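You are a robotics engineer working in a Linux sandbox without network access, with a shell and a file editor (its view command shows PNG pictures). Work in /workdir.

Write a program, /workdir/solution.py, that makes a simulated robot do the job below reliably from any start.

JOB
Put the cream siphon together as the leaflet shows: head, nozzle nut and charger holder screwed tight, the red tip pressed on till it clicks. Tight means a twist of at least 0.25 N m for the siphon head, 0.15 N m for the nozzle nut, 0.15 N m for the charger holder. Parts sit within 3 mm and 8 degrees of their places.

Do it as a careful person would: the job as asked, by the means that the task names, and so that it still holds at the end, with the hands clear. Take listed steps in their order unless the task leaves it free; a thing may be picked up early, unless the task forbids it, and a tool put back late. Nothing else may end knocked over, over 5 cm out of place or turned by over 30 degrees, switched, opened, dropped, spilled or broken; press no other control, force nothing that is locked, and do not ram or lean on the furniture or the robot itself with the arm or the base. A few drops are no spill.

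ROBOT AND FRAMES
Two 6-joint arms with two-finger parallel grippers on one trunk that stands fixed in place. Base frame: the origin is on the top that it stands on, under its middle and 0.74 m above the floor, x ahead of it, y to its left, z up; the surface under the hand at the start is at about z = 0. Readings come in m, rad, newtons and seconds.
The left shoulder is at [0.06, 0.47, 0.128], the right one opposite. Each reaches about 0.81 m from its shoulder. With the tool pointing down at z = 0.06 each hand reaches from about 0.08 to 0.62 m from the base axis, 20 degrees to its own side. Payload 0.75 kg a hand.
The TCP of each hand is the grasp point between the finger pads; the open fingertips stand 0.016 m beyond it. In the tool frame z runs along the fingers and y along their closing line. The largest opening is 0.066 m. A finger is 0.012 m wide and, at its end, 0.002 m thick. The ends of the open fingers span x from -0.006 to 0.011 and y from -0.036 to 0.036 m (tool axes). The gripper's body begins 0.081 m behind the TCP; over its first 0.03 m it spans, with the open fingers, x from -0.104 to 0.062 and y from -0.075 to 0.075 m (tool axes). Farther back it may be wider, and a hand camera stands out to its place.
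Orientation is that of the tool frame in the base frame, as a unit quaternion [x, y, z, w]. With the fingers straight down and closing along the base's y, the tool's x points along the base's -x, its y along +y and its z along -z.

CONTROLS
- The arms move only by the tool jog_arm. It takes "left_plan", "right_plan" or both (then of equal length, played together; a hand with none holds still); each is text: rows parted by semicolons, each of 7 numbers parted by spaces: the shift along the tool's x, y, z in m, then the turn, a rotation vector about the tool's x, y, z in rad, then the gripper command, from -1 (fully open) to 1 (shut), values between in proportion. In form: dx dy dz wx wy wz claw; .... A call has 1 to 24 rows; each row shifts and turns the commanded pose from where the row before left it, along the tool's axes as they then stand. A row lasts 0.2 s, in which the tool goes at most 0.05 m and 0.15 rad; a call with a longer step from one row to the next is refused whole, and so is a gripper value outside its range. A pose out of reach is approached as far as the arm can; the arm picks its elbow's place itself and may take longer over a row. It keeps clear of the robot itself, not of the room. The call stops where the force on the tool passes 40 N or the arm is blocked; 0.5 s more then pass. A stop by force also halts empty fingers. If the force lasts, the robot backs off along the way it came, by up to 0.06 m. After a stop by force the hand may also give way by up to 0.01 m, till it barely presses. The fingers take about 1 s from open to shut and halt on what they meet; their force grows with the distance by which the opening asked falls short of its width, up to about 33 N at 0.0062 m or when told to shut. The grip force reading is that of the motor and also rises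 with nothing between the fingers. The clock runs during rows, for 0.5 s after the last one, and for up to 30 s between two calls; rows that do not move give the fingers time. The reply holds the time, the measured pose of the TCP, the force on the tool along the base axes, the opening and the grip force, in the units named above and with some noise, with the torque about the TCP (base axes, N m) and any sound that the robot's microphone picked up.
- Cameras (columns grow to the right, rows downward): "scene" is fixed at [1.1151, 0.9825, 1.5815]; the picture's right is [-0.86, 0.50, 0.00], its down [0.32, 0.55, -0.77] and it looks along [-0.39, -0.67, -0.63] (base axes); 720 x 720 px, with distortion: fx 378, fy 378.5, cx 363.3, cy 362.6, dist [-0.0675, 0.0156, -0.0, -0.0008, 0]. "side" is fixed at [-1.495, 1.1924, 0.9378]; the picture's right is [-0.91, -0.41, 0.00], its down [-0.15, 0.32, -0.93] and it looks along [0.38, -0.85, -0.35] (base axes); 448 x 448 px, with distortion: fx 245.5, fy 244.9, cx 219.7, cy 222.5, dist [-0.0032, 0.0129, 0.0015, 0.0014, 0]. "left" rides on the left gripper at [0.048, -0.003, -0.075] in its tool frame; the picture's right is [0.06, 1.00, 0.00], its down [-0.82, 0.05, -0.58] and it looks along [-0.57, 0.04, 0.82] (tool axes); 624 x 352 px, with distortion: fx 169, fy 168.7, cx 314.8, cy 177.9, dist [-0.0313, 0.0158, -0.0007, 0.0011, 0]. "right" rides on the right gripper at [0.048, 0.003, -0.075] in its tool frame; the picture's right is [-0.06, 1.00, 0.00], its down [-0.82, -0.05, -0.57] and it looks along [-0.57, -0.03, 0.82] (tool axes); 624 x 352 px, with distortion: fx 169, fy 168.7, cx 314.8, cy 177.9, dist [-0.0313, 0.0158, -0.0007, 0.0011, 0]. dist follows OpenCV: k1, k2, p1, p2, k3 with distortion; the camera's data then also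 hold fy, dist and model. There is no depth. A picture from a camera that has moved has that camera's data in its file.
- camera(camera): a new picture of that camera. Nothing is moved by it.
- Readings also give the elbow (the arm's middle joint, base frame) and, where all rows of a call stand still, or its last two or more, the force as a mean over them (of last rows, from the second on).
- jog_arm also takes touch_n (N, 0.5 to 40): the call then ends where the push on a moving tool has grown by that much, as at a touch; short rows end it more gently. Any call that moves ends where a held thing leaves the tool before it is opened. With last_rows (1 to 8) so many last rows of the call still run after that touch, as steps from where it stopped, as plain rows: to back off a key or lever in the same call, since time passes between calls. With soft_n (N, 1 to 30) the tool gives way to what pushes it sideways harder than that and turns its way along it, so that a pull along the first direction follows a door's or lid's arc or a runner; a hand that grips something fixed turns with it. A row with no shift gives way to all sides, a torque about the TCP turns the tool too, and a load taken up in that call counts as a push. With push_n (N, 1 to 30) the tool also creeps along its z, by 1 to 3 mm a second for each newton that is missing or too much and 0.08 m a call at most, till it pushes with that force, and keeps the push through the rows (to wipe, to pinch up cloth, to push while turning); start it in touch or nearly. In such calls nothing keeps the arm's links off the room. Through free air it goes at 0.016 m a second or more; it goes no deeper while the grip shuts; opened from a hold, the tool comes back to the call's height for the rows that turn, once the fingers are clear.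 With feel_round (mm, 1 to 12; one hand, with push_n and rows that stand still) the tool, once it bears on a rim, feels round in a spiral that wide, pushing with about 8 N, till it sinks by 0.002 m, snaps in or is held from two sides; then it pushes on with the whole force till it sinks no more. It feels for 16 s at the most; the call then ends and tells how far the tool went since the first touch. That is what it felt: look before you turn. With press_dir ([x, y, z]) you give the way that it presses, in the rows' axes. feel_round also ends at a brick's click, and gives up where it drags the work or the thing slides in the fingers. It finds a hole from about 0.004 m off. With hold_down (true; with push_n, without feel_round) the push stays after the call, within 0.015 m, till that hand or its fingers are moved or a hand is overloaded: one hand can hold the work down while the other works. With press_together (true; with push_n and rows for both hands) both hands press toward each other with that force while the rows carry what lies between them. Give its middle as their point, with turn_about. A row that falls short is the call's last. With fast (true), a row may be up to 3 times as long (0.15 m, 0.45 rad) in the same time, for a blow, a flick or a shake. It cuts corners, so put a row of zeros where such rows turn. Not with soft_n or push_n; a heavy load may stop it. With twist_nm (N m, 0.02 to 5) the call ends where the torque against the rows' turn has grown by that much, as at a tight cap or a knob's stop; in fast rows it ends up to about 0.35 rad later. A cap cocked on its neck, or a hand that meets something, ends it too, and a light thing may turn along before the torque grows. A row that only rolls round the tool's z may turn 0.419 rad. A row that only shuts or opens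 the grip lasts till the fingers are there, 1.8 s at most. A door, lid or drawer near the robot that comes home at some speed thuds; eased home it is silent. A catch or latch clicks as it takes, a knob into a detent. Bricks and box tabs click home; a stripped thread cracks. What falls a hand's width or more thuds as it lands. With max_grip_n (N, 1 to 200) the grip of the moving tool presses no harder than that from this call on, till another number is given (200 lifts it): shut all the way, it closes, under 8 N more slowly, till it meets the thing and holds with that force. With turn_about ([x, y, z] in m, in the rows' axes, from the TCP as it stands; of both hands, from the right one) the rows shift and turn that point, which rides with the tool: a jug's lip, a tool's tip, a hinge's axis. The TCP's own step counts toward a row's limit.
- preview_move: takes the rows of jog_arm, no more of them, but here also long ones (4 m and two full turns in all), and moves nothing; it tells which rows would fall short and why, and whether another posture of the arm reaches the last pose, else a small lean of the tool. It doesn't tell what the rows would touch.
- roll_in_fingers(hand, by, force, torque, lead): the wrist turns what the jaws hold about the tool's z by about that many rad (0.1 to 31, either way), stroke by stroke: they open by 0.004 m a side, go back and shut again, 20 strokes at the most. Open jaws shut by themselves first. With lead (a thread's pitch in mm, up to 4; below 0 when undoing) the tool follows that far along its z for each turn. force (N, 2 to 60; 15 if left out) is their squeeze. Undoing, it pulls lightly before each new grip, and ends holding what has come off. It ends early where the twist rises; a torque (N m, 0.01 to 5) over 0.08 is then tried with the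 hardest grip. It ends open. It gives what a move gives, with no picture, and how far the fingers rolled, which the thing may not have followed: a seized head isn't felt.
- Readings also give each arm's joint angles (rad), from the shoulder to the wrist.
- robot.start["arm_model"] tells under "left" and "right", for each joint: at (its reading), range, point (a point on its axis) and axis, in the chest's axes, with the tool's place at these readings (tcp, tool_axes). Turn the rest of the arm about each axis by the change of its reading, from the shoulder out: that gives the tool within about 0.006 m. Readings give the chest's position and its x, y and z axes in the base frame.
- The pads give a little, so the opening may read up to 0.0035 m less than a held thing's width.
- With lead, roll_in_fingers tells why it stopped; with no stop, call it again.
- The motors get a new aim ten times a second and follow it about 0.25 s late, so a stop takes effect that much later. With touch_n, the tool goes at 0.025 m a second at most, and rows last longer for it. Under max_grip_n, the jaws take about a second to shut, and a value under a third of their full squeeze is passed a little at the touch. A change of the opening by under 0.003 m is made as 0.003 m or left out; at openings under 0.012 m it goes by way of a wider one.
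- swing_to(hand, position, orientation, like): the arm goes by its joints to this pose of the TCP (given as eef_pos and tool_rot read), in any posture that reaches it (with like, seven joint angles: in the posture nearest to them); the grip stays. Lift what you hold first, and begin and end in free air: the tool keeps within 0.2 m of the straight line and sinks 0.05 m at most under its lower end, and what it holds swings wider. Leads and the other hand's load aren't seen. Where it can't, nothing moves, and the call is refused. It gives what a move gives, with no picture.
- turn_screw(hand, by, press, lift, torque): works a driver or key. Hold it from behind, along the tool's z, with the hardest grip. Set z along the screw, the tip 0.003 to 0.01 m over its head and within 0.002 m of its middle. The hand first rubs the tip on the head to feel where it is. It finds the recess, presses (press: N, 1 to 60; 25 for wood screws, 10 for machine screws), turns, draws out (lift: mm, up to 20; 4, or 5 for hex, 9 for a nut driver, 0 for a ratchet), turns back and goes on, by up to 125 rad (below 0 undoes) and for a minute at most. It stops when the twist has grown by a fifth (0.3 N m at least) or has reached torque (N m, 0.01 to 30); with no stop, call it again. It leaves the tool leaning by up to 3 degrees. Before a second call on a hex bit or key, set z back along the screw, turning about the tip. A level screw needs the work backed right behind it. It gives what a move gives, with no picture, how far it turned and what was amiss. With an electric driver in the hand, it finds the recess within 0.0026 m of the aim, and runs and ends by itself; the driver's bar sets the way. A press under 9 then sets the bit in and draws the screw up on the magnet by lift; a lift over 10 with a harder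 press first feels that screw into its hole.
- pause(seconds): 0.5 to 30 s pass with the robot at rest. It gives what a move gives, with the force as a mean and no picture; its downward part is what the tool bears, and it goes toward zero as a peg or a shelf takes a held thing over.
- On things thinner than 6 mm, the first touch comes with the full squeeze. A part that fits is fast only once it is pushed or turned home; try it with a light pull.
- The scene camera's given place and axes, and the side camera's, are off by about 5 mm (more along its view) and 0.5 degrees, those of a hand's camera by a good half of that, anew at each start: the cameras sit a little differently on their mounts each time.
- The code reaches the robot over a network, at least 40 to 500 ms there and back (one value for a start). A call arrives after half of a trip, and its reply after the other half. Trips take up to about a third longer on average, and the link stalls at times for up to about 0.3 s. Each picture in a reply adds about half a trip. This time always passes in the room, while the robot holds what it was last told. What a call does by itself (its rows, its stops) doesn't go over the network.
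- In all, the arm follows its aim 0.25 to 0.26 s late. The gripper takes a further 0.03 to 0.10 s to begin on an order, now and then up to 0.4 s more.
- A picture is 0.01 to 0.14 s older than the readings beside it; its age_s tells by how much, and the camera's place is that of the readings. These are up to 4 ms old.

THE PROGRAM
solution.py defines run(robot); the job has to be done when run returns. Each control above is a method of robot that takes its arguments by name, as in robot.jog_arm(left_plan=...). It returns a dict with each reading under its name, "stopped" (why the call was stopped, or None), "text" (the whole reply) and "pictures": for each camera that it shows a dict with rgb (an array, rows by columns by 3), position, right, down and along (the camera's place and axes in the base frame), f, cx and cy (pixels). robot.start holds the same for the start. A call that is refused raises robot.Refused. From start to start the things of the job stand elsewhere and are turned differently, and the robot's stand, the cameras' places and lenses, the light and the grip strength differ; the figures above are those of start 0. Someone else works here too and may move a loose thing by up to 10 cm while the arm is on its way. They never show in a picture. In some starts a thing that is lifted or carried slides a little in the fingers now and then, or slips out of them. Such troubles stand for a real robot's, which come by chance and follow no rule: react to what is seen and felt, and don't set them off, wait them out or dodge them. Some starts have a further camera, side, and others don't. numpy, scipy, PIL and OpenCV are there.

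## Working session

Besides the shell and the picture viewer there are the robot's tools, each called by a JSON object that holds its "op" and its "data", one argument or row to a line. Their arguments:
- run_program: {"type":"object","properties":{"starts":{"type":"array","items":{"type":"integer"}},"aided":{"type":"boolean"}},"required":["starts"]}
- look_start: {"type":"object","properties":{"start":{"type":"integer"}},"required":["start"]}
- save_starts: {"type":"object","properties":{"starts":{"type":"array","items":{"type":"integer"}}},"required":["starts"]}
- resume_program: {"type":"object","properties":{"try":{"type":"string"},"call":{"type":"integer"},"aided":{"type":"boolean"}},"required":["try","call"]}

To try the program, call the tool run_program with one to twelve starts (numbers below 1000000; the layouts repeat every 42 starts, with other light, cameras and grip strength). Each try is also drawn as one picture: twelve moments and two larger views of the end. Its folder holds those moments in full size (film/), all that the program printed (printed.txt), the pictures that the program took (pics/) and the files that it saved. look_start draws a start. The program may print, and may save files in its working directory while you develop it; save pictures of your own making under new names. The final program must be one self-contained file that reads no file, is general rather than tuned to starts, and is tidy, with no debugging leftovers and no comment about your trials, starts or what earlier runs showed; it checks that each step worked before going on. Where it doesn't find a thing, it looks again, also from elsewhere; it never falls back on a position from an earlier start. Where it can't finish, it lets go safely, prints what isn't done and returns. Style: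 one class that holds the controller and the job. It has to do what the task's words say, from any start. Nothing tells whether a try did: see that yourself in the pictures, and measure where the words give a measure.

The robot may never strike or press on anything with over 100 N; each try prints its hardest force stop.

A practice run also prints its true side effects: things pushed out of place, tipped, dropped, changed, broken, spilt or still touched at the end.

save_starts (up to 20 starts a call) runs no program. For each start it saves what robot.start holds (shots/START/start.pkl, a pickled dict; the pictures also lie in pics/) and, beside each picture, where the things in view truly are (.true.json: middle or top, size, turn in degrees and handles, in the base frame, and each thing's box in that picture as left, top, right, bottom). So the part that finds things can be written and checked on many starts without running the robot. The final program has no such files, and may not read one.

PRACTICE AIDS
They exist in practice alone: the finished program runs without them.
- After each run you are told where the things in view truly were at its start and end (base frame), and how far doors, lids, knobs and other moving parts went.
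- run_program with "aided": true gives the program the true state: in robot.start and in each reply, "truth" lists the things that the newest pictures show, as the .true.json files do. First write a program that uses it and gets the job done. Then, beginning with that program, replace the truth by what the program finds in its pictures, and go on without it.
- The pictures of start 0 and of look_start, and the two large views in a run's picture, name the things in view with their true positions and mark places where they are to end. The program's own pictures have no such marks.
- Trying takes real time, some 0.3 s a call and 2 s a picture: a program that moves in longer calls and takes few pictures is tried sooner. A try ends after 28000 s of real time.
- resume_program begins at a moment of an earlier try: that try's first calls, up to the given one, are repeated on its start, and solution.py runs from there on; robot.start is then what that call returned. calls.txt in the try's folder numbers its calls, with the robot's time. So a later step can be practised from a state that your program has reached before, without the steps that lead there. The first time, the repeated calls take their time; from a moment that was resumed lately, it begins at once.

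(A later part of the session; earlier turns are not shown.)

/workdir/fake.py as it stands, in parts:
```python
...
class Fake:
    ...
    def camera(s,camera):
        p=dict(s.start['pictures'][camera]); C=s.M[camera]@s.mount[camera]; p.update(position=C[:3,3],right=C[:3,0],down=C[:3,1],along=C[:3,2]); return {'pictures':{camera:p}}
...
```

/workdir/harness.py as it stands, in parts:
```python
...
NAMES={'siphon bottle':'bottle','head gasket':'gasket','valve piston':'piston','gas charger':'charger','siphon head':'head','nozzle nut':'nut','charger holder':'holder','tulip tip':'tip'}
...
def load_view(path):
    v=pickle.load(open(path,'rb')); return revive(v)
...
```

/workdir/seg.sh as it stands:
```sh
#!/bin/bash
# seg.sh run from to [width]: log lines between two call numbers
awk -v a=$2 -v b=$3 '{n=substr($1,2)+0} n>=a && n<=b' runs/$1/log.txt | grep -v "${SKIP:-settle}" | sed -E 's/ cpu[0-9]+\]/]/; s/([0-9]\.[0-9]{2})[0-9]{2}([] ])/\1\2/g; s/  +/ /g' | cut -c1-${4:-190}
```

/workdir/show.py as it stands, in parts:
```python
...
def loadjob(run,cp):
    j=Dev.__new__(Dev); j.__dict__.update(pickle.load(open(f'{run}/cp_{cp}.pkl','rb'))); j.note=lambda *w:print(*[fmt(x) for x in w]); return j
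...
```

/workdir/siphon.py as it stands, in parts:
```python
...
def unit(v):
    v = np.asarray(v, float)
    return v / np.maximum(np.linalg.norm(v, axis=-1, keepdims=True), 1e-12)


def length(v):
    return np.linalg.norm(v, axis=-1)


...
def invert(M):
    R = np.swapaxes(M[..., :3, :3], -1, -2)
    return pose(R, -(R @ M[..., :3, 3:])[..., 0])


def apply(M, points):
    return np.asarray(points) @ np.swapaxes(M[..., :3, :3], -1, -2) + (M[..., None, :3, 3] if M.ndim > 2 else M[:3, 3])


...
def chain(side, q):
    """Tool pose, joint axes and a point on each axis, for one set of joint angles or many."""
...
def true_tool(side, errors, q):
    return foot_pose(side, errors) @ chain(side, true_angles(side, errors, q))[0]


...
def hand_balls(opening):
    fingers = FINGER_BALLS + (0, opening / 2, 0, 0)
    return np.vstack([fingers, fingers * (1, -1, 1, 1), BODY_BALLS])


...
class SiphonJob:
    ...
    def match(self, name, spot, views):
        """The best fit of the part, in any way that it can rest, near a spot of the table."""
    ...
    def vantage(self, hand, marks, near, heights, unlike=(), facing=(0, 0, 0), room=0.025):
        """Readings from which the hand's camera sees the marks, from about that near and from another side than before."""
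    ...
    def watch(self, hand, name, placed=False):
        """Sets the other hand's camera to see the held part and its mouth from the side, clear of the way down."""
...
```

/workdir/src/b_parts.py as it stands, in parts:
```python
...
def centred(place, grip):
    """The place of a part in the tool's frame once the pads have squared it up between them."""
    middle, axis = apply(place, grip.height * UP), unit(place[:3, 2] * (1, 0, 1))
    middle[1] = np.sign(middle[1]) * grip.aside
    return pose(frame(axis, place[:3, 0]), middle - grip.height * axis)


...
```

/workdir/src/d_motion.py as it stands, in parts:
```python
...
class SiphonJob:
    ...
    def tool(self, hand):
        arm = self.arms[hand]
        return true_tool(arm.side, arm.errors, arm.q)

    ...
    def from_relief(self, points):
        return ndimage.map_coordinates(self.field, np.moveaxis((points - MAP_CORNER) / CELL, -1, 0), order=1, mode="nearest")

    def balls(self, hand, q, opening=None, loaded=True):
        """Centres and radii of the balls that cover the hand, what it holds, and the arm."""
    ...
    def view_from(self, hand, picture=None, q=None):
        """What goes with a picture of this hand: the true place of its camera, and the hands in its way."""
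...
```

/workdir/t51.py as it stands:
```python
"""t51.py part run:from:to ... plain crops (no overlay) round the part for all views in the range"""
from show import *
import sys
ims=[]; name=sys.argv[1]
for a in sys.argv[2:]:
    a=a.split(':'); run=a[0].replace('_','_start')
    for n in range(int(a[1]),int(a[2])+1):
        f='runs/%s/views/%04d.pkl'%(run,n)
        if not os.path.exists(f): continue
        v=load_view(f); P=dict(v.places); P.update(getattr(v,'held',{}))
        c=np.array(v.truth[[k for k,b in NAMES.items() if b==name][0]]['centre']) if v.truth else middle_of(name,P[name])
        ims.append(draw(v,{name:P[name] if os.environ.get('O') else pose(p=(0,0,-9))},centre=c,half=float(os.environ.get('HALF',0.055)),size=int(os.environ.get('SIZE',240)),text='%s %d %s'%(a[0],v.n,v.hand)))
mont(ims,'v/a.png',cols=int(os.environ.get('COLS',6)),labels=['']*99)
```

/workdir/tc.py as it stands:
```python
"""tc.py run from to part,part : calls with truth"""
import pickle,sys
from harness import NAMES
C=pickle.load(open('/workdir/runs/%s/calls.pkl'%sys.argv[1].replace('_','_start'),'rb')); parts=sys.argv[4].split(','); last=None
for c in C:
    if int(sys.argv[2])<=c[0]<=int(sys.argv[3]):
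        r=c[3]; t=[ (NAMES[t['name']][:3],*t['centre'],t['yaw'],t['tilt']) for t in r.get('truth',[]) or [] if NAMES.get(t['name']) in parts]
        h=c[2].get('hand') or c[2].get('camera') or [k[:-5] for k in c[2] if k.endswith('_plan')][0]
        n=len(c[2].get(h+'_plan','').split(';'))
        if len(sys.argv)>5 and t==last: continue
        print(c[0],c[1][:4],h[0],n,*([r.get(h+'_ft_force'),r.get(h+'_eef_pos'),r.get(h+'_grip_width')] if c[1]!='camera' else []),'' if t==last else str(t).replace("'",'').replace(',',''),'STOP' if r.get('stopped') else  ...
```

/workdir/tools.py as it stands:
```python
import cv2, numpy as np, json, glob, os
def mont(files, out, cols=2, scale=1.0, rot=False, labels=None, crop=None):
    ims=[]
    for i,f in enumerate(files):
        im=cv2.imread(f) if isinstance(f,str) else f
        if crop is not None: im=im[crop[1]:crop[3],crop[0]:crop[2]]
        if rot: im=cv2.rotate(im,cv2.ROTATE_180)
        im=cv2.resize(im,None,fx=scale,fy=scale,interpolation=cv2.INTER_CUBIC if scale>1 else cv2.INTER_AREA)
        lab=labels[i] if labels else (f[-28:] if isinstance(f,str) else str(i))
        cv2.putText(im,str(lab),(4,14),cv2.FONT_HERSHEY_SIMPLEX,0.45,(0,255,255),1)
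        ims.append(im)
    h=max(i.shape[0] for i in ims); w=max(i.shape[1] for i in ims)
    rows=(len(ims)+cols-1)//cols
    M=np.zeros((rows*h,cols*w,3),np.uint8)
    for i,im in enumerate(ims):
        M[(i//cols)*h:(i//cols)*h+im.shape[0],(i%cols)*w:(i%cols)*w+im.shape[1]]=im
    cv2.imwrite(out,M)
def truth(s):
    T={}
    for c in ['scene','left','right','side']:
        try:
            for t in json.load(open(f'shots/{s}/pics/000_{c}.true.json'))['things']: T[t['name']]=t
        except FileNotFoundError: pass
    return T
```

```bash
cd /workdir && python tc.py 028_24 503 512 nut,bottle | cut -c1-200;  python tc.py 028_24 551 564 nut,bottle | cut -c1-200; python - <<'E'
import pickle,glob,collections,re
cnt=collections.Counter(); ex={}
for f in glob.glob('runs/02[2-8]_start*/calls.pkl'):
    for c in pickle.load(open(f,'rb')):
        for l in c[3].get('text','').split('\n'):
            if not re.match(r'(left|right)_|time|chest|truth',l):
                k=re.sub(r'[-0-9.]+','#',l)[:160]; cnt[k]+=1; ex[k]=(f[5:-10],c[0])
for k,v in cnt.most_common(25): print(v,k,ex[k])
E
```

```text
503 jog_ r 13 [3.1, 6.0, 1.6] [0.2244, -0.0759, 0.2037] 0.034 [(bot 0.232 -0.084 0.08 -144.0 0) (nut 0.221 -0.074 0.193 31.0 0)] 
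504 came r 1  
505 jog_ r 1 [0.2, -0.6, 1.0] [0.2247, -0.0754, 0.1995] 0.034 [(bot 0.232 -0.084 0.08 -143.0 0) (nut 0.221 -0.074 0.193 31.0 0)] 
506 jog_ r 2 [1.1, 1.4, 1.8] [0.2242, -0.0764, 0.1983] 0.034  
507 jog_ r 2 [-1.4, -2.7, -3.2] [0.2237, -0.0754, 0.1992] 0.034  
508 jog_ r 1 [1.0, 1.7, 0.1] [0.2231, -0.075, 0.1992] 0.0223  
509 jog_ r 1 [2.3, 7.4, 7.8] [0.223, -0.0748, 0.1988] 0.0223 [(bot 0.232 -0.084 0.08 -143.0 0) (nut 0.221 -0.073 0.193 31.0 0)] 
510 jog_ r 21 [-0.3, 1.7, -0.3] [0.2152, -0.0703, 0.1985] 0.0175 [(bot 0.232 -0.085 0.081 -143.0 1) (nut 0.221 -0.076 0.193 -167.0 1)] STOP
511 jog_ r 1 [-0.2, -0.2, 0.1] [0.2107, -0.0673, 0.199] 0.0 [(bot 0.232 -0.084 0.081 -143.0 2) (nut 0.224 -0.077 0.194 -167.0 2)] STOP
512 jog_ r 1 [-0.1, -1.0, -0.4] [0.2109, -0.0674, 0.199] 0.012 [(bot 0.232 -0.084 0.081 -143.0 2) (nut 0.223 -0.077 0.193 -167.0 2)] 
551 came r 1 [(bot 0.231 -0.082 0.08 -143.0 0) (nut 0.219 -0.071 0.192 -166.0 0)] 
552 jog_ r 3 [2.7, 8.5, 3.1] [0.2211, -0.0734, 0.2215] 0.0361  
553 came r 1  
554 jog_ r 4 [2.2, 7.9, 2.0] [0.2212, -0.0739, 0.2006] 0.0361  
555 jog_ r 2 [0.9, 2.5, 0.0] [0.2214, -0.0728, 0.2006] 0.0361  
556 jog_ r 1 [1.5, 5.6, -0.1] [0.2222, -0.0722, 0.2003] 0.0221 [(bot 0.231 -0.082 0.08 -143.0 0) (nut 0.219 -0.072 0.192 -166.0 0)] 
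557 jog_ r 1 [1.0, 6.4, 2.1] [0.2223, -0.0722, 0.2003] 0.0219  
558 jog_ r 21 [1.6, 4.1, 2.0] [0.226, -0.073, 0.2] 0.02 [(bot 0.229 -0.083 0.081 -143.0 1) (nut 0.216 -0.072 0.192 -176.0 1)] STOP
559 jog_ r 1 [1.7, 2.8, 2.9] [0.2261, -0.0728, 0.2] 0.0193  
560 jog_ r 2 [0.3, -2.7, -0.8] [0.2261, -0.0728, 0.2] 0.0193 [(bot 0.229 -0.083 0.081 -143.0 1) (nut 0.216 -0.072 0.192 -178.0 1)] 
561 jog_ r 2 [-0.5, -1.8, 1.2] [0.2261, -0.0729, 0.2] 0.0193 [(bot 0.229 -0.083 0.081 -143.0 1) (nut 0.215 -0.072 0.192 179.0 1)] 
562 jog_ r 2 [0.5, -3.3, -0.2] [0.2265, -0.0733, 0.2004] 0.0186 [(bot 0.229 -0.083 0.081 -143.0 1) (nut 0.215 -0.071 0.192 178.0 1)] 
563 jog_ r 2 [-0.1, 0.6, -0.5] [0.2292, -0.0744, 0.2011] 0.0 [(bot 0.226 -0.081 0.081 -141.0 3) (nut 0.209 -0.071 0.193 -180.0 3)] STOP
564 jog_ r 1 [-0.4, -0.3, 0.7] [0.2292, -0.0745, 0.2011] 0.012 [(bot 0.226 -0.081 0.081 -141.0 3) (nut 0.21 -0.071 0.193 -180.0 3)] 
11360 right joints allow a turn about the tool's z of: [#, #] ('028_start13', 1630)
8857 left joints allow a turn about the tool's z of: [#, #] ('028_start13', 1624)
7630 taken ('028_start13', 1629)
4686 head pan, tilt: [#, #] ('028_start8', 859)
1222 stops so far: #, the hardest at # N ('024_start13', 716)
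68 stopped in row # (right hand): the torque grew by the amount asked; the commanded pose is now the measured one ('028_start13', 1527)
26 stopped in row # (left hand): the torque grew by the amount asked; the commanded pose is now the measured one ('028_start21', 714)
19 heard: snap ('028_start13', 1614)
16 stopped in row # (right hand): the held thing left the tool; the commanded pose is now the measured one ('024_start13', 60)
7 stopped in row # (right hand): the force on the tool passed its limit at # N (the readings are from after the stop); the commanded pose is now the measured one ('024_start13', 713)
5 right hand out of reach, approached as far as the arm can: row # (row #: the arm would meet the robot's body; short by # m and # rad) ('028_start13', 1226)
4 heard: thud ('028_start18', 759)
3 stopped in row # (left hand): the force on the tool passed its limit at # N (the readings are from after the stop); the commanded pose is now the measured one ('027_start8', 195)
2 stopped in row # (left hand): the held thing left the tool; the commanded pose is now the measured one ('028_start11', 617)
1 stopped in row # (right hand): the force on the tool passed its limit at # N (the readings are from after the stop) (hand on the other arm); the commanded pose  ('024_start8', 415)
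1 left hand out of reach, approached as far as the arm can: row # (row #: joint # at its end (# is at the shoulder); short by # m and # rad) ('024_start8', 436)
1 heard: thud, thud ('024_start7', 351)
1 left hand out of reach, approached as far as the arm can: row # (row #: the arm can't take that pose from this posture; short by # m and # rad) ('024_start6', 398)
```

```bash
cd /workdir && python tc.py 028_18 726 760 tip,nut,bottle | cut -c1-220; O=1 HALF=0.04 SIZE=300 COLS=4 python t51.py tip 028_18:735:752
```

```text
726 came l 1 [(bot 0.216 0.154 0.08 141.0 0) (nut 0.221 0.169 0.192 61.0 0) (tip 0.227 -0.019 0.019 145.0 87)] 
727 jog_ l 4 [2.7, -11.3, 0.3] [0.231, -0.011, 0.0277] 0.0315  
728 jog_ l 2 [0.7, -0.3, -2.5] [0.2319, -0.0116, 0.0293] 0.0318  
729 jog_ l 1 [1.4, -2.0, 0.5] [0.2327, -0.0118, 0.0303] 0.015 [(bot 0.216 0.154 0.08 141.0 0) (nut 0.221 0.169 0.192 61.0 0) (tip 0.23 -0.019 0.02 141.0 87)] 
730 jog_ l 6 [-0.8, -0.1, -4.4] [0.2307, -0.0103, 0.0593] 0.015 [(bot 0.216 0.154 0.08 141.0 0) (nut 0.221 0.169 0.192 61.0 0) (tip 0.227 -0.018 0.049 140.0 87)] 
731 jog_ l 15 [5.1, -6.7, 3.1] [0.1967, 0.0445, 0.3219] 0.015 [(bot 0.216 0.154 0.08 141.0 0) (nut 0.221 0.169 0.192 61.0 0) (tip 0.188 0.034 0.316 56.0 38)] 
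732 jog_ l 14 [1.1, 0.3, 2.6] [0.2335, 0.1785, 0.2644] 0.015 [(bot 0.216 0.154 0.08 141.0 0) (nut 0.221 0.169 0.192 61.0 0) (tip 0.222 0.17 0.261 47.0 2)] 
733 jog_ r 20 [-5.3, -8.9, -2.0] [0.244, 0.0972, 0.2082] 0.0661  
734 came r 1  
735 came l 1  
736 came r 1  
737 jog_ l 6 [1.6, -1.1, 3.2] [0.2343, 0.1778, 0.2427] 0.015 [(bot 0.216 0.154 0.08 141.0 0) (nut 0.221 0.169 0.192 61.0 0) (tip 0.222 0.169 0.239 47.0 1)] 
738 jog_ l 2 [0.2, -0.3, 3.1] [0.2332, 0.1786, 0.2401] 0.015 [(bot 0.216 0.154 0.08 141.0 0) (nut 0.221 0.169 0.192 61.0 0) (tip 0.221 0.17 0.237 47.0 1)] 
739 came l 1  
740 came r 1  
741 jog_ l 2 [0.5, 0.2, 1.2] [0.2354, 0.1774, 0.2358] 0.015 [(bot 0.216 0.154 0.08 141.0 0) (nut 0.221 0.169 0.192 61.0 0) (tip 0.223 0.169 0.232 47.0 1)] 
742 jog_ l 2 [0.9, 0.7, 1.8] [0.2359, 0.1777, 0.2344] 0.015 [(bot 0.216 0.154 0.08 141.0 0) (nut 0.221 0.169 0.192 61.0 0) (tip 0.224 0.169 0.231 47.0 1)] 
743 jog_ l 2 [0.4, 0.2, 1.2] [0.2361, 0.1783, 0.2333] 0.015 [(bot 0.216 0.154 0.08 141.0 0) (nut 0.221 0.169 0.192 61.0 0) (tip 0.224 0.17 0.23 47.0 1)] 
744 jog_ l 2 [0.9, -1.1, 1.7] [0.2356, 0.1786, 0.2328] 0.015 [(bot 0.216 0.154 0.08 141.0 0) (nut 0.221 0.169 0.192 61.0 0) (tip 0.223 0.17 0.229 47.0 1)] 
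745 came l 1  
746 came r 1  
747 jog_ l 2 [0.4, 0.8, -3.1] [0.2368, 0.1802, 0.2341] 0.015 [(bot 0.216 0.154 0.08 141.0 0) (nut 0.221 0.169 0.192 61.0 0) (tip 0.225 0.172 0.23 46.0 4)] 
748 jog_ l 2 [2.3, 0.2, -3.0] [0.2366, 0.1788, 0.2348] 0.015 [(bot 0.216 0.154 0.08 141.0 0) (nut 0.221 0.169 0.192 61.0 0) (tip 0.225 0.171 0.231 46.0 6)] 
749 jog_ l 2 [2.3, -0.9, -1.3] [0.2367, 0.1792, 0.2341] 0.015 [(bot 0.216 0.154 0.08 141.0 0) (nut 0.221 0.169 0.192 61.0 0) (tip 0.225 0.171 0.23 46.0 7)] 
750 jog_ l 2 [1.2, 0.2, -2.9] [0.236, 0.1791, 0.2348] 0.015 [(bot 0.216 0.154 0.08 141.0 0) (nut 0.221 0.169 0.192 61.0 0) (tip 0.224 0.171 0.231 46.0 8)] 
751 came l 1 [(bot 0.216 0.154 0.08 141.0 0) (nut 0.221 0.169 0.192 61.0 0) (tip 0.224 0.171 0.23 46.0 8)] 
752 came r 1  
753 jog_ l 2 [0.8, 1.2, -2.5] [0.2361, 0.1793, 0.2329] 0.015 [(bot 0.216 0.154 0.08 141.0 0) (nut 0.221 0.169 0.192 61.0 0) (tip 0.224 0.171 0.229 46.0 9)] 
754 jog_ l 1 [4.1, 0.8, 8.4] [0.2362, 0.1789, 0.233] 0.015 [(bot 0.216 0.154 0.08 141.0 0) (nut 0.222 0.169 0.192 61.0 0) (tip 0.224 0.171 0.229 46.0 9)] 
755 jog_ l 1 [2.4, 2.2, 10.7] [0.2361, 0.1787, 0.2328] 0.0154 [(bot 0.216 0.154 0.08 141.0 0) (nut 0.221 0.169 0.192 61.0 0) (tip 0.224 0.171 0.229 46.0 8)] 
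756 jog_ l 1 [2.6, 3.3, 12.6] [0.2363, 0.1789, 0.2312] 0.0154 [(bot 0.216 0.154 0.08 141.0 0) (nut 0.221 0.169 0.192 61.0 0) (tip 0.226 0.171 0.228 46.0 4)] 
757 jog_ l 1 [2.1, 1.7, 11.1] [0.2367, 0.1795, 0.2269] 0.0143 [(bot 0.216 0.154 0.08 141.0 0) (nut 0.221 0.168 0.192 61.0 0) (tip 0.23 0.175 0.226 58.0 13)] 
758 jog_ l 1 [2.3, 1.2, 11.9] [0.237, 0.1785, 0.2249] 0.0147 [(bot 0.215 0.154 0.08 141.0 1) (nut 0.221 0.167 0.192 61.0 1) (tip 0.232 0.176 0.225 59.0 23)] 
759 jog_ l 1 [-2.2, 1.2, -0.4] [0.2371, 0.1785, 0.2245] 0.0262 [(bot 0.216 0.154 0.08 140.0 0) (nut 0.222 0.169 0.192 61.0 0) (tip 0.21 0.206 0.019 -103.0 85)] 
760 jog_ l 7 [-6.5, 2.1, -1.5] [0.2654, 0.2005, 0.2301] 0.0262 [(bot 0.216 0.154 0.08 140.0 0) (nut 0.222 0.169 0.192 61.0 0) (tip 0.21 0.205 0.019 -102.0 84)] 
```

View /workdir/v/a.png

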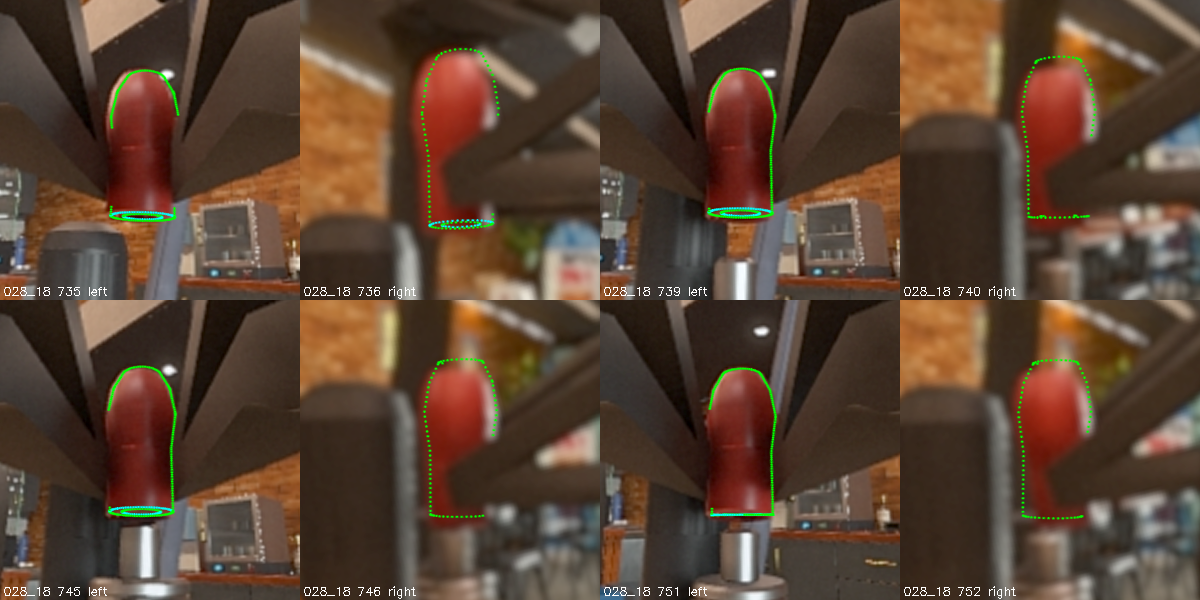

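```bash
cd /workdir && for p in tip nut charger piston holder head gasket; do echo "$p: $(grep -h "fit $p " runs/02[48]_start*/log.txt | wc -l) other: $(grep -h "fit $p .*other" runs/02[48]_start*/log.txt | wc -l)"; done; for d in runs/02[48]_start*; do echo "$d $(grep -h 'fit tip' $d/log.txt | awk '{printf "%.2f%s ", $6, ($NF=="other"?"*":"")}')"; done; cat t31.py; grep -H -A1 "fit \(tip\|nut\|charger\|piston\|holder\) .*other" runs/02[48]_start*/log.txt | grep offset | cut -c5-140
```

```text
tip: 136 other: 1
nut: 166 other: 0
charger: 109 other: 1
piston: 172 other: 2
holder: 175 other: 0
head: 157 other: 2
gasket: 342 other: 39
runs/024_start1 0.78 0.83 0.73 0.75 0.68 0.66 0.76 
runs/024_start10 0.84 0.88 0.63 0.70 0.61 0.70 0.77 
runs/024_start11 
runs/024_start12 0.81 0.87 0.68 0.62 0.65 0.64 0.62 0.64 0.76 
runs/024_start13 
runs/024_start14 0.70 0.69 0.59 0.56 0.56 0.59 0.56 0.68 0.65 0.64 0.70 0.61 
runs/024_start15 0.84 0.86 0.75 0.73 0.72 0.69 0.76 0.75 
runs/024_start5 
runs/024_start6 0.73 0.80 0.65 0.74 0.72 0.72 0.74 
runs/024_start7 0.82 0.84 0.72 0.72 0.65 0.67 0.69 0.76 
runs/024_start8 
runs/024_start9 0.83 0.87 0.59 0.65 0.65 0.67 0.77 0.72 
runs/028_start11 0.75 0.73 0.77 0.78 0.70 0.69 0.71 0.78 0.73 
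runs/028_start13 0.75 0.76 0.64 0.59 0.58 0.66 0.60 
runs/028_start16 
runs/028_start17 
runs/028_start18 0.72 0.74 0.58 0.60 0.72* 0.68 0.55 0.40 0.55 0.54 0.78 0.78 0.67 0.64 0.64 0.67 0.79 
runs/028_start19 0.73 0.74 0.63 0.63 0.61 0.63 0.71 
runs/028_start20 
runs/028_start21 0.81 0.85 0.69 0.58 0.62 0.68 0.71 
runs/028_start22 0.75 0.74 0.69 0.67 0.64 0.69 0.72 
runs/028_start23 
runs/028_start24 0.85 0.87 0.64 0.53 0.60 0.71 0.76 
runs/028_start8 0.79 0.82 0.77 0.79 0.59 0.54 0.58 0.63 0.73 
"""t31.py run:n:part[:half] ... crops round a part, overlays of all"""
from show import *
import sys
ims=[]
for a in sys.argv[1:]:
    a=a.split(':'); run=a[0].replace('_','_start')
    for n in a[1].split(','):
        v=load_view('runs/%s/views/%04d.pkl'%(run,int(n))); P=dict(v.places); P.update(getattr(v,'held',{}))
        c=middle_of(a[2],P[a[2]]); half=float(a[3]) if len(a)>3 else 0.04
        P={k:p for k,p in P.items() if distance_to(k,p,c)<2*half}
        ims.append(draw(v,P,centre=c,half=half,size=int(os.environ.get('SIZE',320)),text='%s %d %s'%(a[0],v.n,v.hand)))
mont(ims,'v/a.png',cols=int(os.environ.get('COLS',5)),labels=['']*99)
/028_start18/log.txt-[746 1231s cpu86] offset [-2.3516  2.0251  3.5077] [0.1191 0.0569]
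/028_start24/log.txt-[370 606s cpu54] offset [ 3.5569 -2.8955 38.7357] [-0.0419  0.0687]
```

```bash
cd /workdir && cat > t53.py <<'E'
from show import *
import sys
def state(run,cp,n):
    j=loadjob('runs/'+run,cp); C={c[0]:c for c in pickle.load(open('runs/%s/calls.pkl'%run,'rb'))}
    for h,a in j.arms.items():
        a.q,a.play=C[n][5][h]; a.aim=chain(a.side,a.q)[0]
        a.opening=[C[k][3][h+'_grip_width'] for k in range(n,0,-1) if k in C and h+'_grip_width' in C[k][3]][0]
    return j,C
def hold(j,C,run,hand,name,n):
    f=[f for f in sorted(glob.glob('runs/%s/views/*.pkl'%run)) if int(f[-8:-4])<n][-1]; v=load_view(f); a=j.arms[hand]
    j.places=dict(v.places); tool=true_tool(a.side,a.errors,C[n-1][5][hand][0])
    a.load=Record(name=name,place=centred(invert(tool)@j.places.pop(name),GRIPS[name]),taken_at=tool)
if __name__=='__main__':
  for run,n,g in (('028_start8',756,752),('028_start11',998,995)):
    j,C=state(run,'before_tip',n); hold(j,C,run,'left','tip',g)
    def look_at(hand,marks,near,heights,unlike=(),facing=(0,0,0)):
        for m,nr,hs,room in ((marks,near,heights,0.025),(marks[1:],near,heights,0.025),(marks[:2],near,heights,0.025),(marks,0.16,heights,0.025),(marks,near,(0,0.9),0.025),(marks,near,heights,0.015)):
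            c=j.vantage(hand,m,nr,hs,unlike,facing,room); 
            if c: d=j.view_from(hand,q=c[-1]).camera[:3,3]-marks[1]
            print(run,len(m),nr,hs,room,c and (length(d),np.arcsin(unit(d)[2]),unit(d)@j.tool('left')[:3,1]))
        return True
    j.look_at=look_at; print(j.tool('left'), j.places['holder'][:3,3]-j.places['nut'][:3,3]); j.watch('left','tip')
E
python t53.py
```

```text
[[ 0.095   0.8683  0.4869  0.2493]
 [-0.1582  0.4961 -0.8537  0.1269]
 [-0.9828  0.0041  0.1845  0.249 ]
 [ 0.      0.      0.      1.    ]] [ 0.0001 -0.0316 -0.004 ]
028_start8 3 0.11 (0.15, 0.6) 0.025 None
028_start8 2 0.11 (0.15, 0.6) 0.025 None
028_start8 2 0.11 (0.15, 0.6) 0.025 (np.float64(0.159293806609791), np.float64(0.3065881593053265), np.float64(-0.9442860595547966))
028_start8 3 0.16 (0.15, 0.6) 0.025 None
028_start8 3 0.11 (0, 0.9) 0.025 None
028_start8 3 0.11 (0.15, 0.6) 0.015 None
[[ 0.1801  0.6251 -0.7595  0.2243]
 [ 0.139  -0.7805 -0.6095 -0.0622]
 [-0.9738  0.0042 -0.2274  0.2534]
 [ 0.      0.      0.      1.    ]] [-0.0227 -0.022  -0.004 ]
028_start11 3 0.11 (0.15, 0.6) 0.025 None
028_start11 2 0.11 (0.15, 0.6) 0.025 None
028_start11 2 0.11 (0.15, 0.6) 0.025 (np.float64(0.13557524816940766), np.float64(0.49418341706553504), np.float64(-0.7979047275674985))
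028_start11 3 0.16 (0.15, 0.6) 0.025 None
028_start11 3 0.11 (0, 0.9) 0.025 None
028_start11 3 0.11 (0.15, 0.6) 0.015 None
```

```bash
cd /workdir && ./seg.sh 028_start11 600 618; python tc.py 028_11 611 619 nut | cut -c1-200; cat > t54.py <<'E'
from t53 import *
j,C=state('028_start13','before_charger',1219)
a=j.arms['right']; c,r=j.balls('right',a.q); c=c[0]
d=j.from_relief(c)-r; i=d.argsort()[:3]; print(d[i],c[i],r[i], np.hypot(c[i,0]-0.06,c[i,1]+0.47)-r[i])
# least distance from the own foot at which the robot did not object
import collections
rows=[]
for f in glob.glob('runs/02[248]_start*/calls.pkl'):
    for k in pickle.load(open(f,'rb'))[::2]:
        for h in SIDE:
            T=chain(SIDE[h],k[5][h][0])[0]; B=hand_balls(0.03); p=apply(T,B[:,:3]); dd=np.hypot(np.hypot(p[:,0]-0.06,p[:,1]-0.47*SIDE[h]),(p[:,2]-0.15).clip(0))-B[:,3]
            rows.append((dd.min(),f,k[0],p[dd.argmin(),2]))
rows.sort(); seen=set()
for x in rows:
    if (x[1],round(x[0],3)) not in seen and len(seen)<8: seen.add((x[1],round(x[0],3))); print(x)
E
python t54.py
```

```text
[601 1083s] DONE piston ('piston', [0.215, -0.07, 0.181], 33.0, 0, [0.168, 0.194]) ('bottle', [0.204, -0.082, 0.08], 80.0, 0, [0.01, 0.15])
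[601 1083s] CHECKPOINT before_nut 601
[606 1096s] match nut [0.13 0.13 0. ] [(0.6, -0.0), (0.6, -0.0), (0.32, -0.4), (0.32, 0.1)]
[606 1096s] grasp nut left cost 2.086 tilt 1.55 [ 1.35 0.08 2.03 -0.02 0.99 2.36] 0.039
[610 1108s] refit nut 0.58 [-0.17 -0.19 -1.11]
[612 1111s] refit nut 0.57 [ 0.00 0.56 -0.45]
[615 1117s] width nut 0.0213
[616 1119s] bring 1.267 [ 1.29 0.17 2.01 -0.13 -0.6 0.09]
[617 1121s] STOPPED jog_arm stopped in row 1 (left hand): the held thing left the tool; the commanded pose is now the measured one
[617 1121s] TROUBLE the nut slipped out of the left hand
611 jog_ l 4 [-0.2, -0.3, 3.1] [0.138, 0.1304, 0.0501] 0.0387 [(nut 0.137 0.134 0.021 -33.0 90)] 
612 came l 1  
613 jog_ l 4 [-0.4, -1.6, 3.5] [0.1369, 0.1302, 0.029] 0.0387  
614 jog_ l 2 [-0.5, -1.6, 3.4] [0.137, 0.13, 0.0279] 0.0387  
615 jog_ l 1 [0.0, -1.3, 2.1] [0.1363, 0.1301, 0.0269] 0.0213 [(nut 0.136 0.134 0.022 -34.0 90)] 
616 jog_ l 7 [0.4, 0.8, -3.7] [0.1385, 0.1304, 0.065] 0.018 [(nut 0.136 0.131 0.022 -40.0 88)] 
617 jog_ l 16 [0.5, -3.0, 2.1] [0.1392, 0.1292, 0.0671] 0.0003 [(nut 0.133 0.134 0.021 -37.0 90)] STOP
618 jog_ l 1 [-1.4, 1.8, -0.8] [0.1392, 0.1291, 0.0671] 0.0123  
619 jog_ l 9 [-0.3, 0.1, -4.9] [0.1402, 0.1325, 0.1149] 0.0123  
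[0.0325 0.0343 0.0356] [[ 0.1703 -0.4918  0.0838]
 [ 0.1728 -0.4897  0.0901]
 [ 0.1836 -0.471   0.1382]] [0.003  0.0035 0.013 ] [0.1094 0.1111 0.1106]
(np.float64(0.03479005276206208), 'runs/024_start12/calls.pkl', 401, np.float64(0.19290514301451595))
(np.float64(0.06565512294645483), 'runs/024_start12/calls.pkl', 397, np.float64(0.19190982548178093))
(np.float64(0.06667089551748329), 'runs/024_start12/calls.pkl', 393, np.float64(0.1928392048648957))
(np.float64(0.06811391330292042), 'runs/024_start12/calls.pkl', 391, np.float64(0.19830655398336047))
(np.float64(0.07104357010501247), 'runs/024_start12/calls.pkl', 389, np.float64(0.20423638248543347))
(np.float64(0.07554104407728064), 'runs/024_start12/calls.pkl', 377, np.float64(0.21396659383067193))
(np.float64(0.07728001082949588), 'runs/024_start12/calls.pkl', 383, np.float64(0.21628470942749264))
(np.float64(0.07751165012989673), 'runs/024_start12/calls.pkl', 387, np.float64(0.21611906545217258))
```

```bash
cd /workdir && grep -H "slipped out\|thud" runs/02[0-8]_start*/log.txt | cut -c5-120; grep -l "" runs/028_start8/* | head -20; cat runs/028_start8/printed.txt | tail -5
```

```text
/024_start13/log.txt:[60 113s cpu15] TROUBLE the bottle slipped out of the right hand
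/024_start7/log.txt:[351 636s cpu36] SOUND heard: thud, thud
/024_start7/log.txt:[352 638s cpu36] SOUND heard: thud
/024_start8/log.txt:[437 628s cpu38] SOUND heard: thud
/024_start9/log.txt:[322 495s cpu37] SOUND heard: thud
/027_start11/log.txt:[99 212s cpu16] TROUBLE the gasket slipped out of the left hand
/028_start11/log.txt:[617 1121s cpu59] TROUBLE the nut slipped out of the left hand
/028_start18/log.txt:[759 1247s cpu87] SOUND heard: thud
runs/028_start8/calls.pkl
runs/028_start8/calls.txt
runs/028_start8/cp_before_bottle.pkl
runs/028_start8/cp_before_charger.pkl
runs/028_start8/cp_before_gasket.pkl
runs/028_start8/cp_before_head.pkl
runs/028_start8/cp_before_holder.pkl
runs/028_start8/cp_before_nut.pkl
runs/028_start8/cp_before_piston.pkl
runs/028_start8/cp_before_tip.pkl
runs/028_start8/cp_on_head.pkl
runs/028_start8/cp_on_holder.pkl
runs/028_start8/cp_on_nut.pkl
runs/028_start8/cp_on_tip.pkl
runs/028_start8/film.png
runs/028_start8/log.txt
runs/028_start8/printed.txt
runs/028_start8/solution.py
holder: the holder does not go onto its seat
tip: the seat of the tip cannot be watched
The siphon is put together.grep: runs/028_start8/film: Is a directory
grep: runs/028_start8/pics: Is a directory
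grep: runs/028_start8/views: Is a directory
```

```bash
cd /workdir && python tc.py 024_13 56 62 bottle | cut -c1-170; python tc.py 027_11 96 101 gasket | cut -c1-170; cat > t55.py <<'E'
"""sudden moves of parts far from both hands; and slides in the hand"""
import pickle,glob,sys,numpy as np
from harness import NAMES,Rotation,length
for f in sorted(sum((glob.glob('runs/%s_start*/calls.pkl'%a) for a in sys.argv[1:]),[])):
    last={}; rel={}; out=[]
    for c in pickle.load(open(f,'rb')):
        r=c[3]
        if 'left_eef_pos' not in r: continue
        for t in r.get('truth',[]) or []:
            n=NAMES.get(t['name'],t['name'])
            if 'centre' not in t: continue
            p=np.array(t['centre']); d={h:length(p-r[h+'_eef_pos']) for h in ('left','right')}
            if n in last and length(p-last[n][0])>0.008 and min(d.values())>0.1 and last[n][1]>0.1: out.append('MOVED %s call %d by %.3f'%(n,c[0],length(p-last[n][0])))
            last[n]=(p,min(d.values()))
            for h in d:
                if d[h]<0.075 and r[h+'_grip_force']>3 and n in NAMES.values():
                    x=Rotation.from_quat(r[h+'_tool_rot']).inv().apply(p-r[h+'_eef_pos'])
                    k=rel.get((n,h))
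                    if k is not None and length(p-k[1])>0.004 and 0.0035<length(x-k[0]) and length(p-k[1])<0.06 and length(np.array(r[h+'_eef_pos'])-k[2])>0.004: out.append('slide %s call %d by %.1f z %.3f'%(n,c[0],1000*length(x-k[0]),p[2]))
                    rel[(n,h)]=(x,p,np.array(r[h+'_eef_pos']))
                else: rel.pop((n,h),None)
    print(f[5:-10],out[:8])
E
python t55.py 022 024 028
```

```text
56 jog_ r 3 [6.4, 7.7, 2.6] [0.3812, -0.1423, 0.1772] 0.0659 [(bot 0.379 -0.142 0.08 -94.0 0)] 
57 came r 1  
58 jog_ r 5 [3.9, 4.8, 2.5] [0.3806, -0.1422, 0.1528] 0.0659  
59 jog_ r 1 [1.7, 2.2, 0.7] [0.3802, -0.1425, 0.1524] 0.0475 [(bot 0.379 -0.143 0.08 -94.0 0)] 
60 jog_ r 6 [0.5, -0.4, -0.2] [0.3817, -0.1428, 0.1881] 0.0 [(bot 0.38 -0.143 0.08 -96.0 0)] STOP
61 jog_ r 1 [-2.0, -2.1, -1.4] [0.3814, -0.143, 0.188] 0.012  
62 jog_ r 9 [-5.9, -7.0, -5.3] [0.3809, -0.1422, 0.2359] 0.012  
96 jog_ l 2 [0.2, 0.9, 1.9] [0.1996, 0.2084, 0.0288] 0.0237 [(gas 0.177 0.212 0.016 10.0 0)] 
97 jog_ l 2 [-0.2, 1.2, 2.1] [0.199, 0.2079, 0.0284] 0.0237  
98 jog_ l 1 [1.0, 0.1, 3.6] [0.1993, 0.2075, 0.0282] 0.0081 [(gas 0.177 0.212 0.016 8.0 0)] 
99 jog_ l 6 [-1.0, 1.9, -1.3] [0.199, 0.2069, 0.0651] 0.0 [(gas 0.195 0.227 0.016 -7.0 0)] STOP
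100 jog_ l 1 [-1.2, 1.5, -0.3] [0.199, 0.2069, 0.0651] 0.012  
101 jog_ l 9 [0.2, 1.7, -4.5] [0.2006, 0.1859, 0.1083] 0.012  
022_start1 ['slide gasket call 523 by 4.4 z 0.139', 'slide head call 523 by 5.1 z 0.152', 'slide head call 953 by 4.2 z 0.154']
022_start2 []
022_start3 []
022_start4 ['slide head call 379 by 4.1 z 0.161', 'slide bottle call 581 by 12.0 z 0.085', 'slide gasket call 581 by 27.4 z 0.151', 'slide head call 581 by 29.9 z 0.161', 'MOVED bottle call 616 by 0.047', 'MOVED bottle call 627 by 0.049', 'slide head call 739 by 4.1 z 0.162', 'slide bottle call 741 by 3.7 z 0.082']
024_start1 ['slide head call 147 by 13.5 z 0.050']
024_start10 []
024_start11 ['MOVED bottle call 171 by 0.035']
024_start12 ['MOVED coffee filter bag call 96 by 0.075', 'MOVED coffee filter bag call 130 by 0.075', 'MOVED coffee filter bag call 130 by 0.075', 'MOVED coffee filter bag call 347 by 0.075', 'MOVED coffee filter bag call 520 by 0.075', 'MOVED coffee filter bag call 571 by 0.075', 'MOVED coffee filter bag call 571 by 0.075', 'MOVED coffee filter bag call 706 by 0.075']
024_start13 []
024_start14 ['slide gasket call 146 by 8.8 z 0.188', 'slide charger call 532 by 11.9 z 0.061', 'slide holder call 599 by 5.7 z 0.282']
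024_start15 ['slide nut call 382 by 12.0 z 0.038']
024_start5 []
024_start6 ['MOVED bottle call 399 by 0.008']
024_start7 ['slide gasket call 345 by 7.9 z 0.149', 'slide head call 345 by 8.5 z 0.162', 'MOVED piston call 352 by 0.113']
024_start8 ['slide head call 368 by 12.8 z 0.161', 'MOVED bottle call 437 by 0.113', 'MOVED gasket call 437 by 0.207']
024_start9 ['MOVED tip call 97 by 0.079', 'slide piston call 281 by 4.6 z 0.207', 'slide gasket call 317 by 8.6 z 0.149', 'slide piston call 317 by 3.7 z 0.193', 'slide head call 317 by 9.0 z 0.162', 'MOVED piston call 323 by 0.022']
028_start11 ['slide holder call 853 by 9.3 z 0.291', 'slide holder call 854 by 6.3 z 0.298']
028_start13 []
028_start16 ['MOVED bottle call 850 by 0.026', 'MOVED bottle call 852 by 0.131', 'MOVED charger call 852 by 0.070', 'MOVED charger call 853 by 0.029', 'MOVED nut call 853 by 0.009']
028_start17 []
028_start18 ['slide tip call 757 by 5.5 z 0.226']
028_start19 []
028_start20 ['MOVED bottle call 72 by 0.016']
028_start21 []
028_start22 []
028_start23 ['slide gasket call 176 by 5.0 z 0.185', 'slide gasket call 290 by 12.8 z 0.186', 'slide gasket call 365 by 20.9 z 0.187', 'slide gasket call 556 by 5.6 z 0.186']
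028_start24 ['slide head call 274 by 4.4 z 0.164', 'slide holder call 759 by 11.4 z 0.201']
028_start8 ['MOVED coffee filter bag call 460 by 0.074', 'MOVED coffee filter bag call 462 by 0.074', 'MOVED coffee filter bag call 462 by 0.074', 'MOVED coffee filter bag call 463 by 0.074']
```

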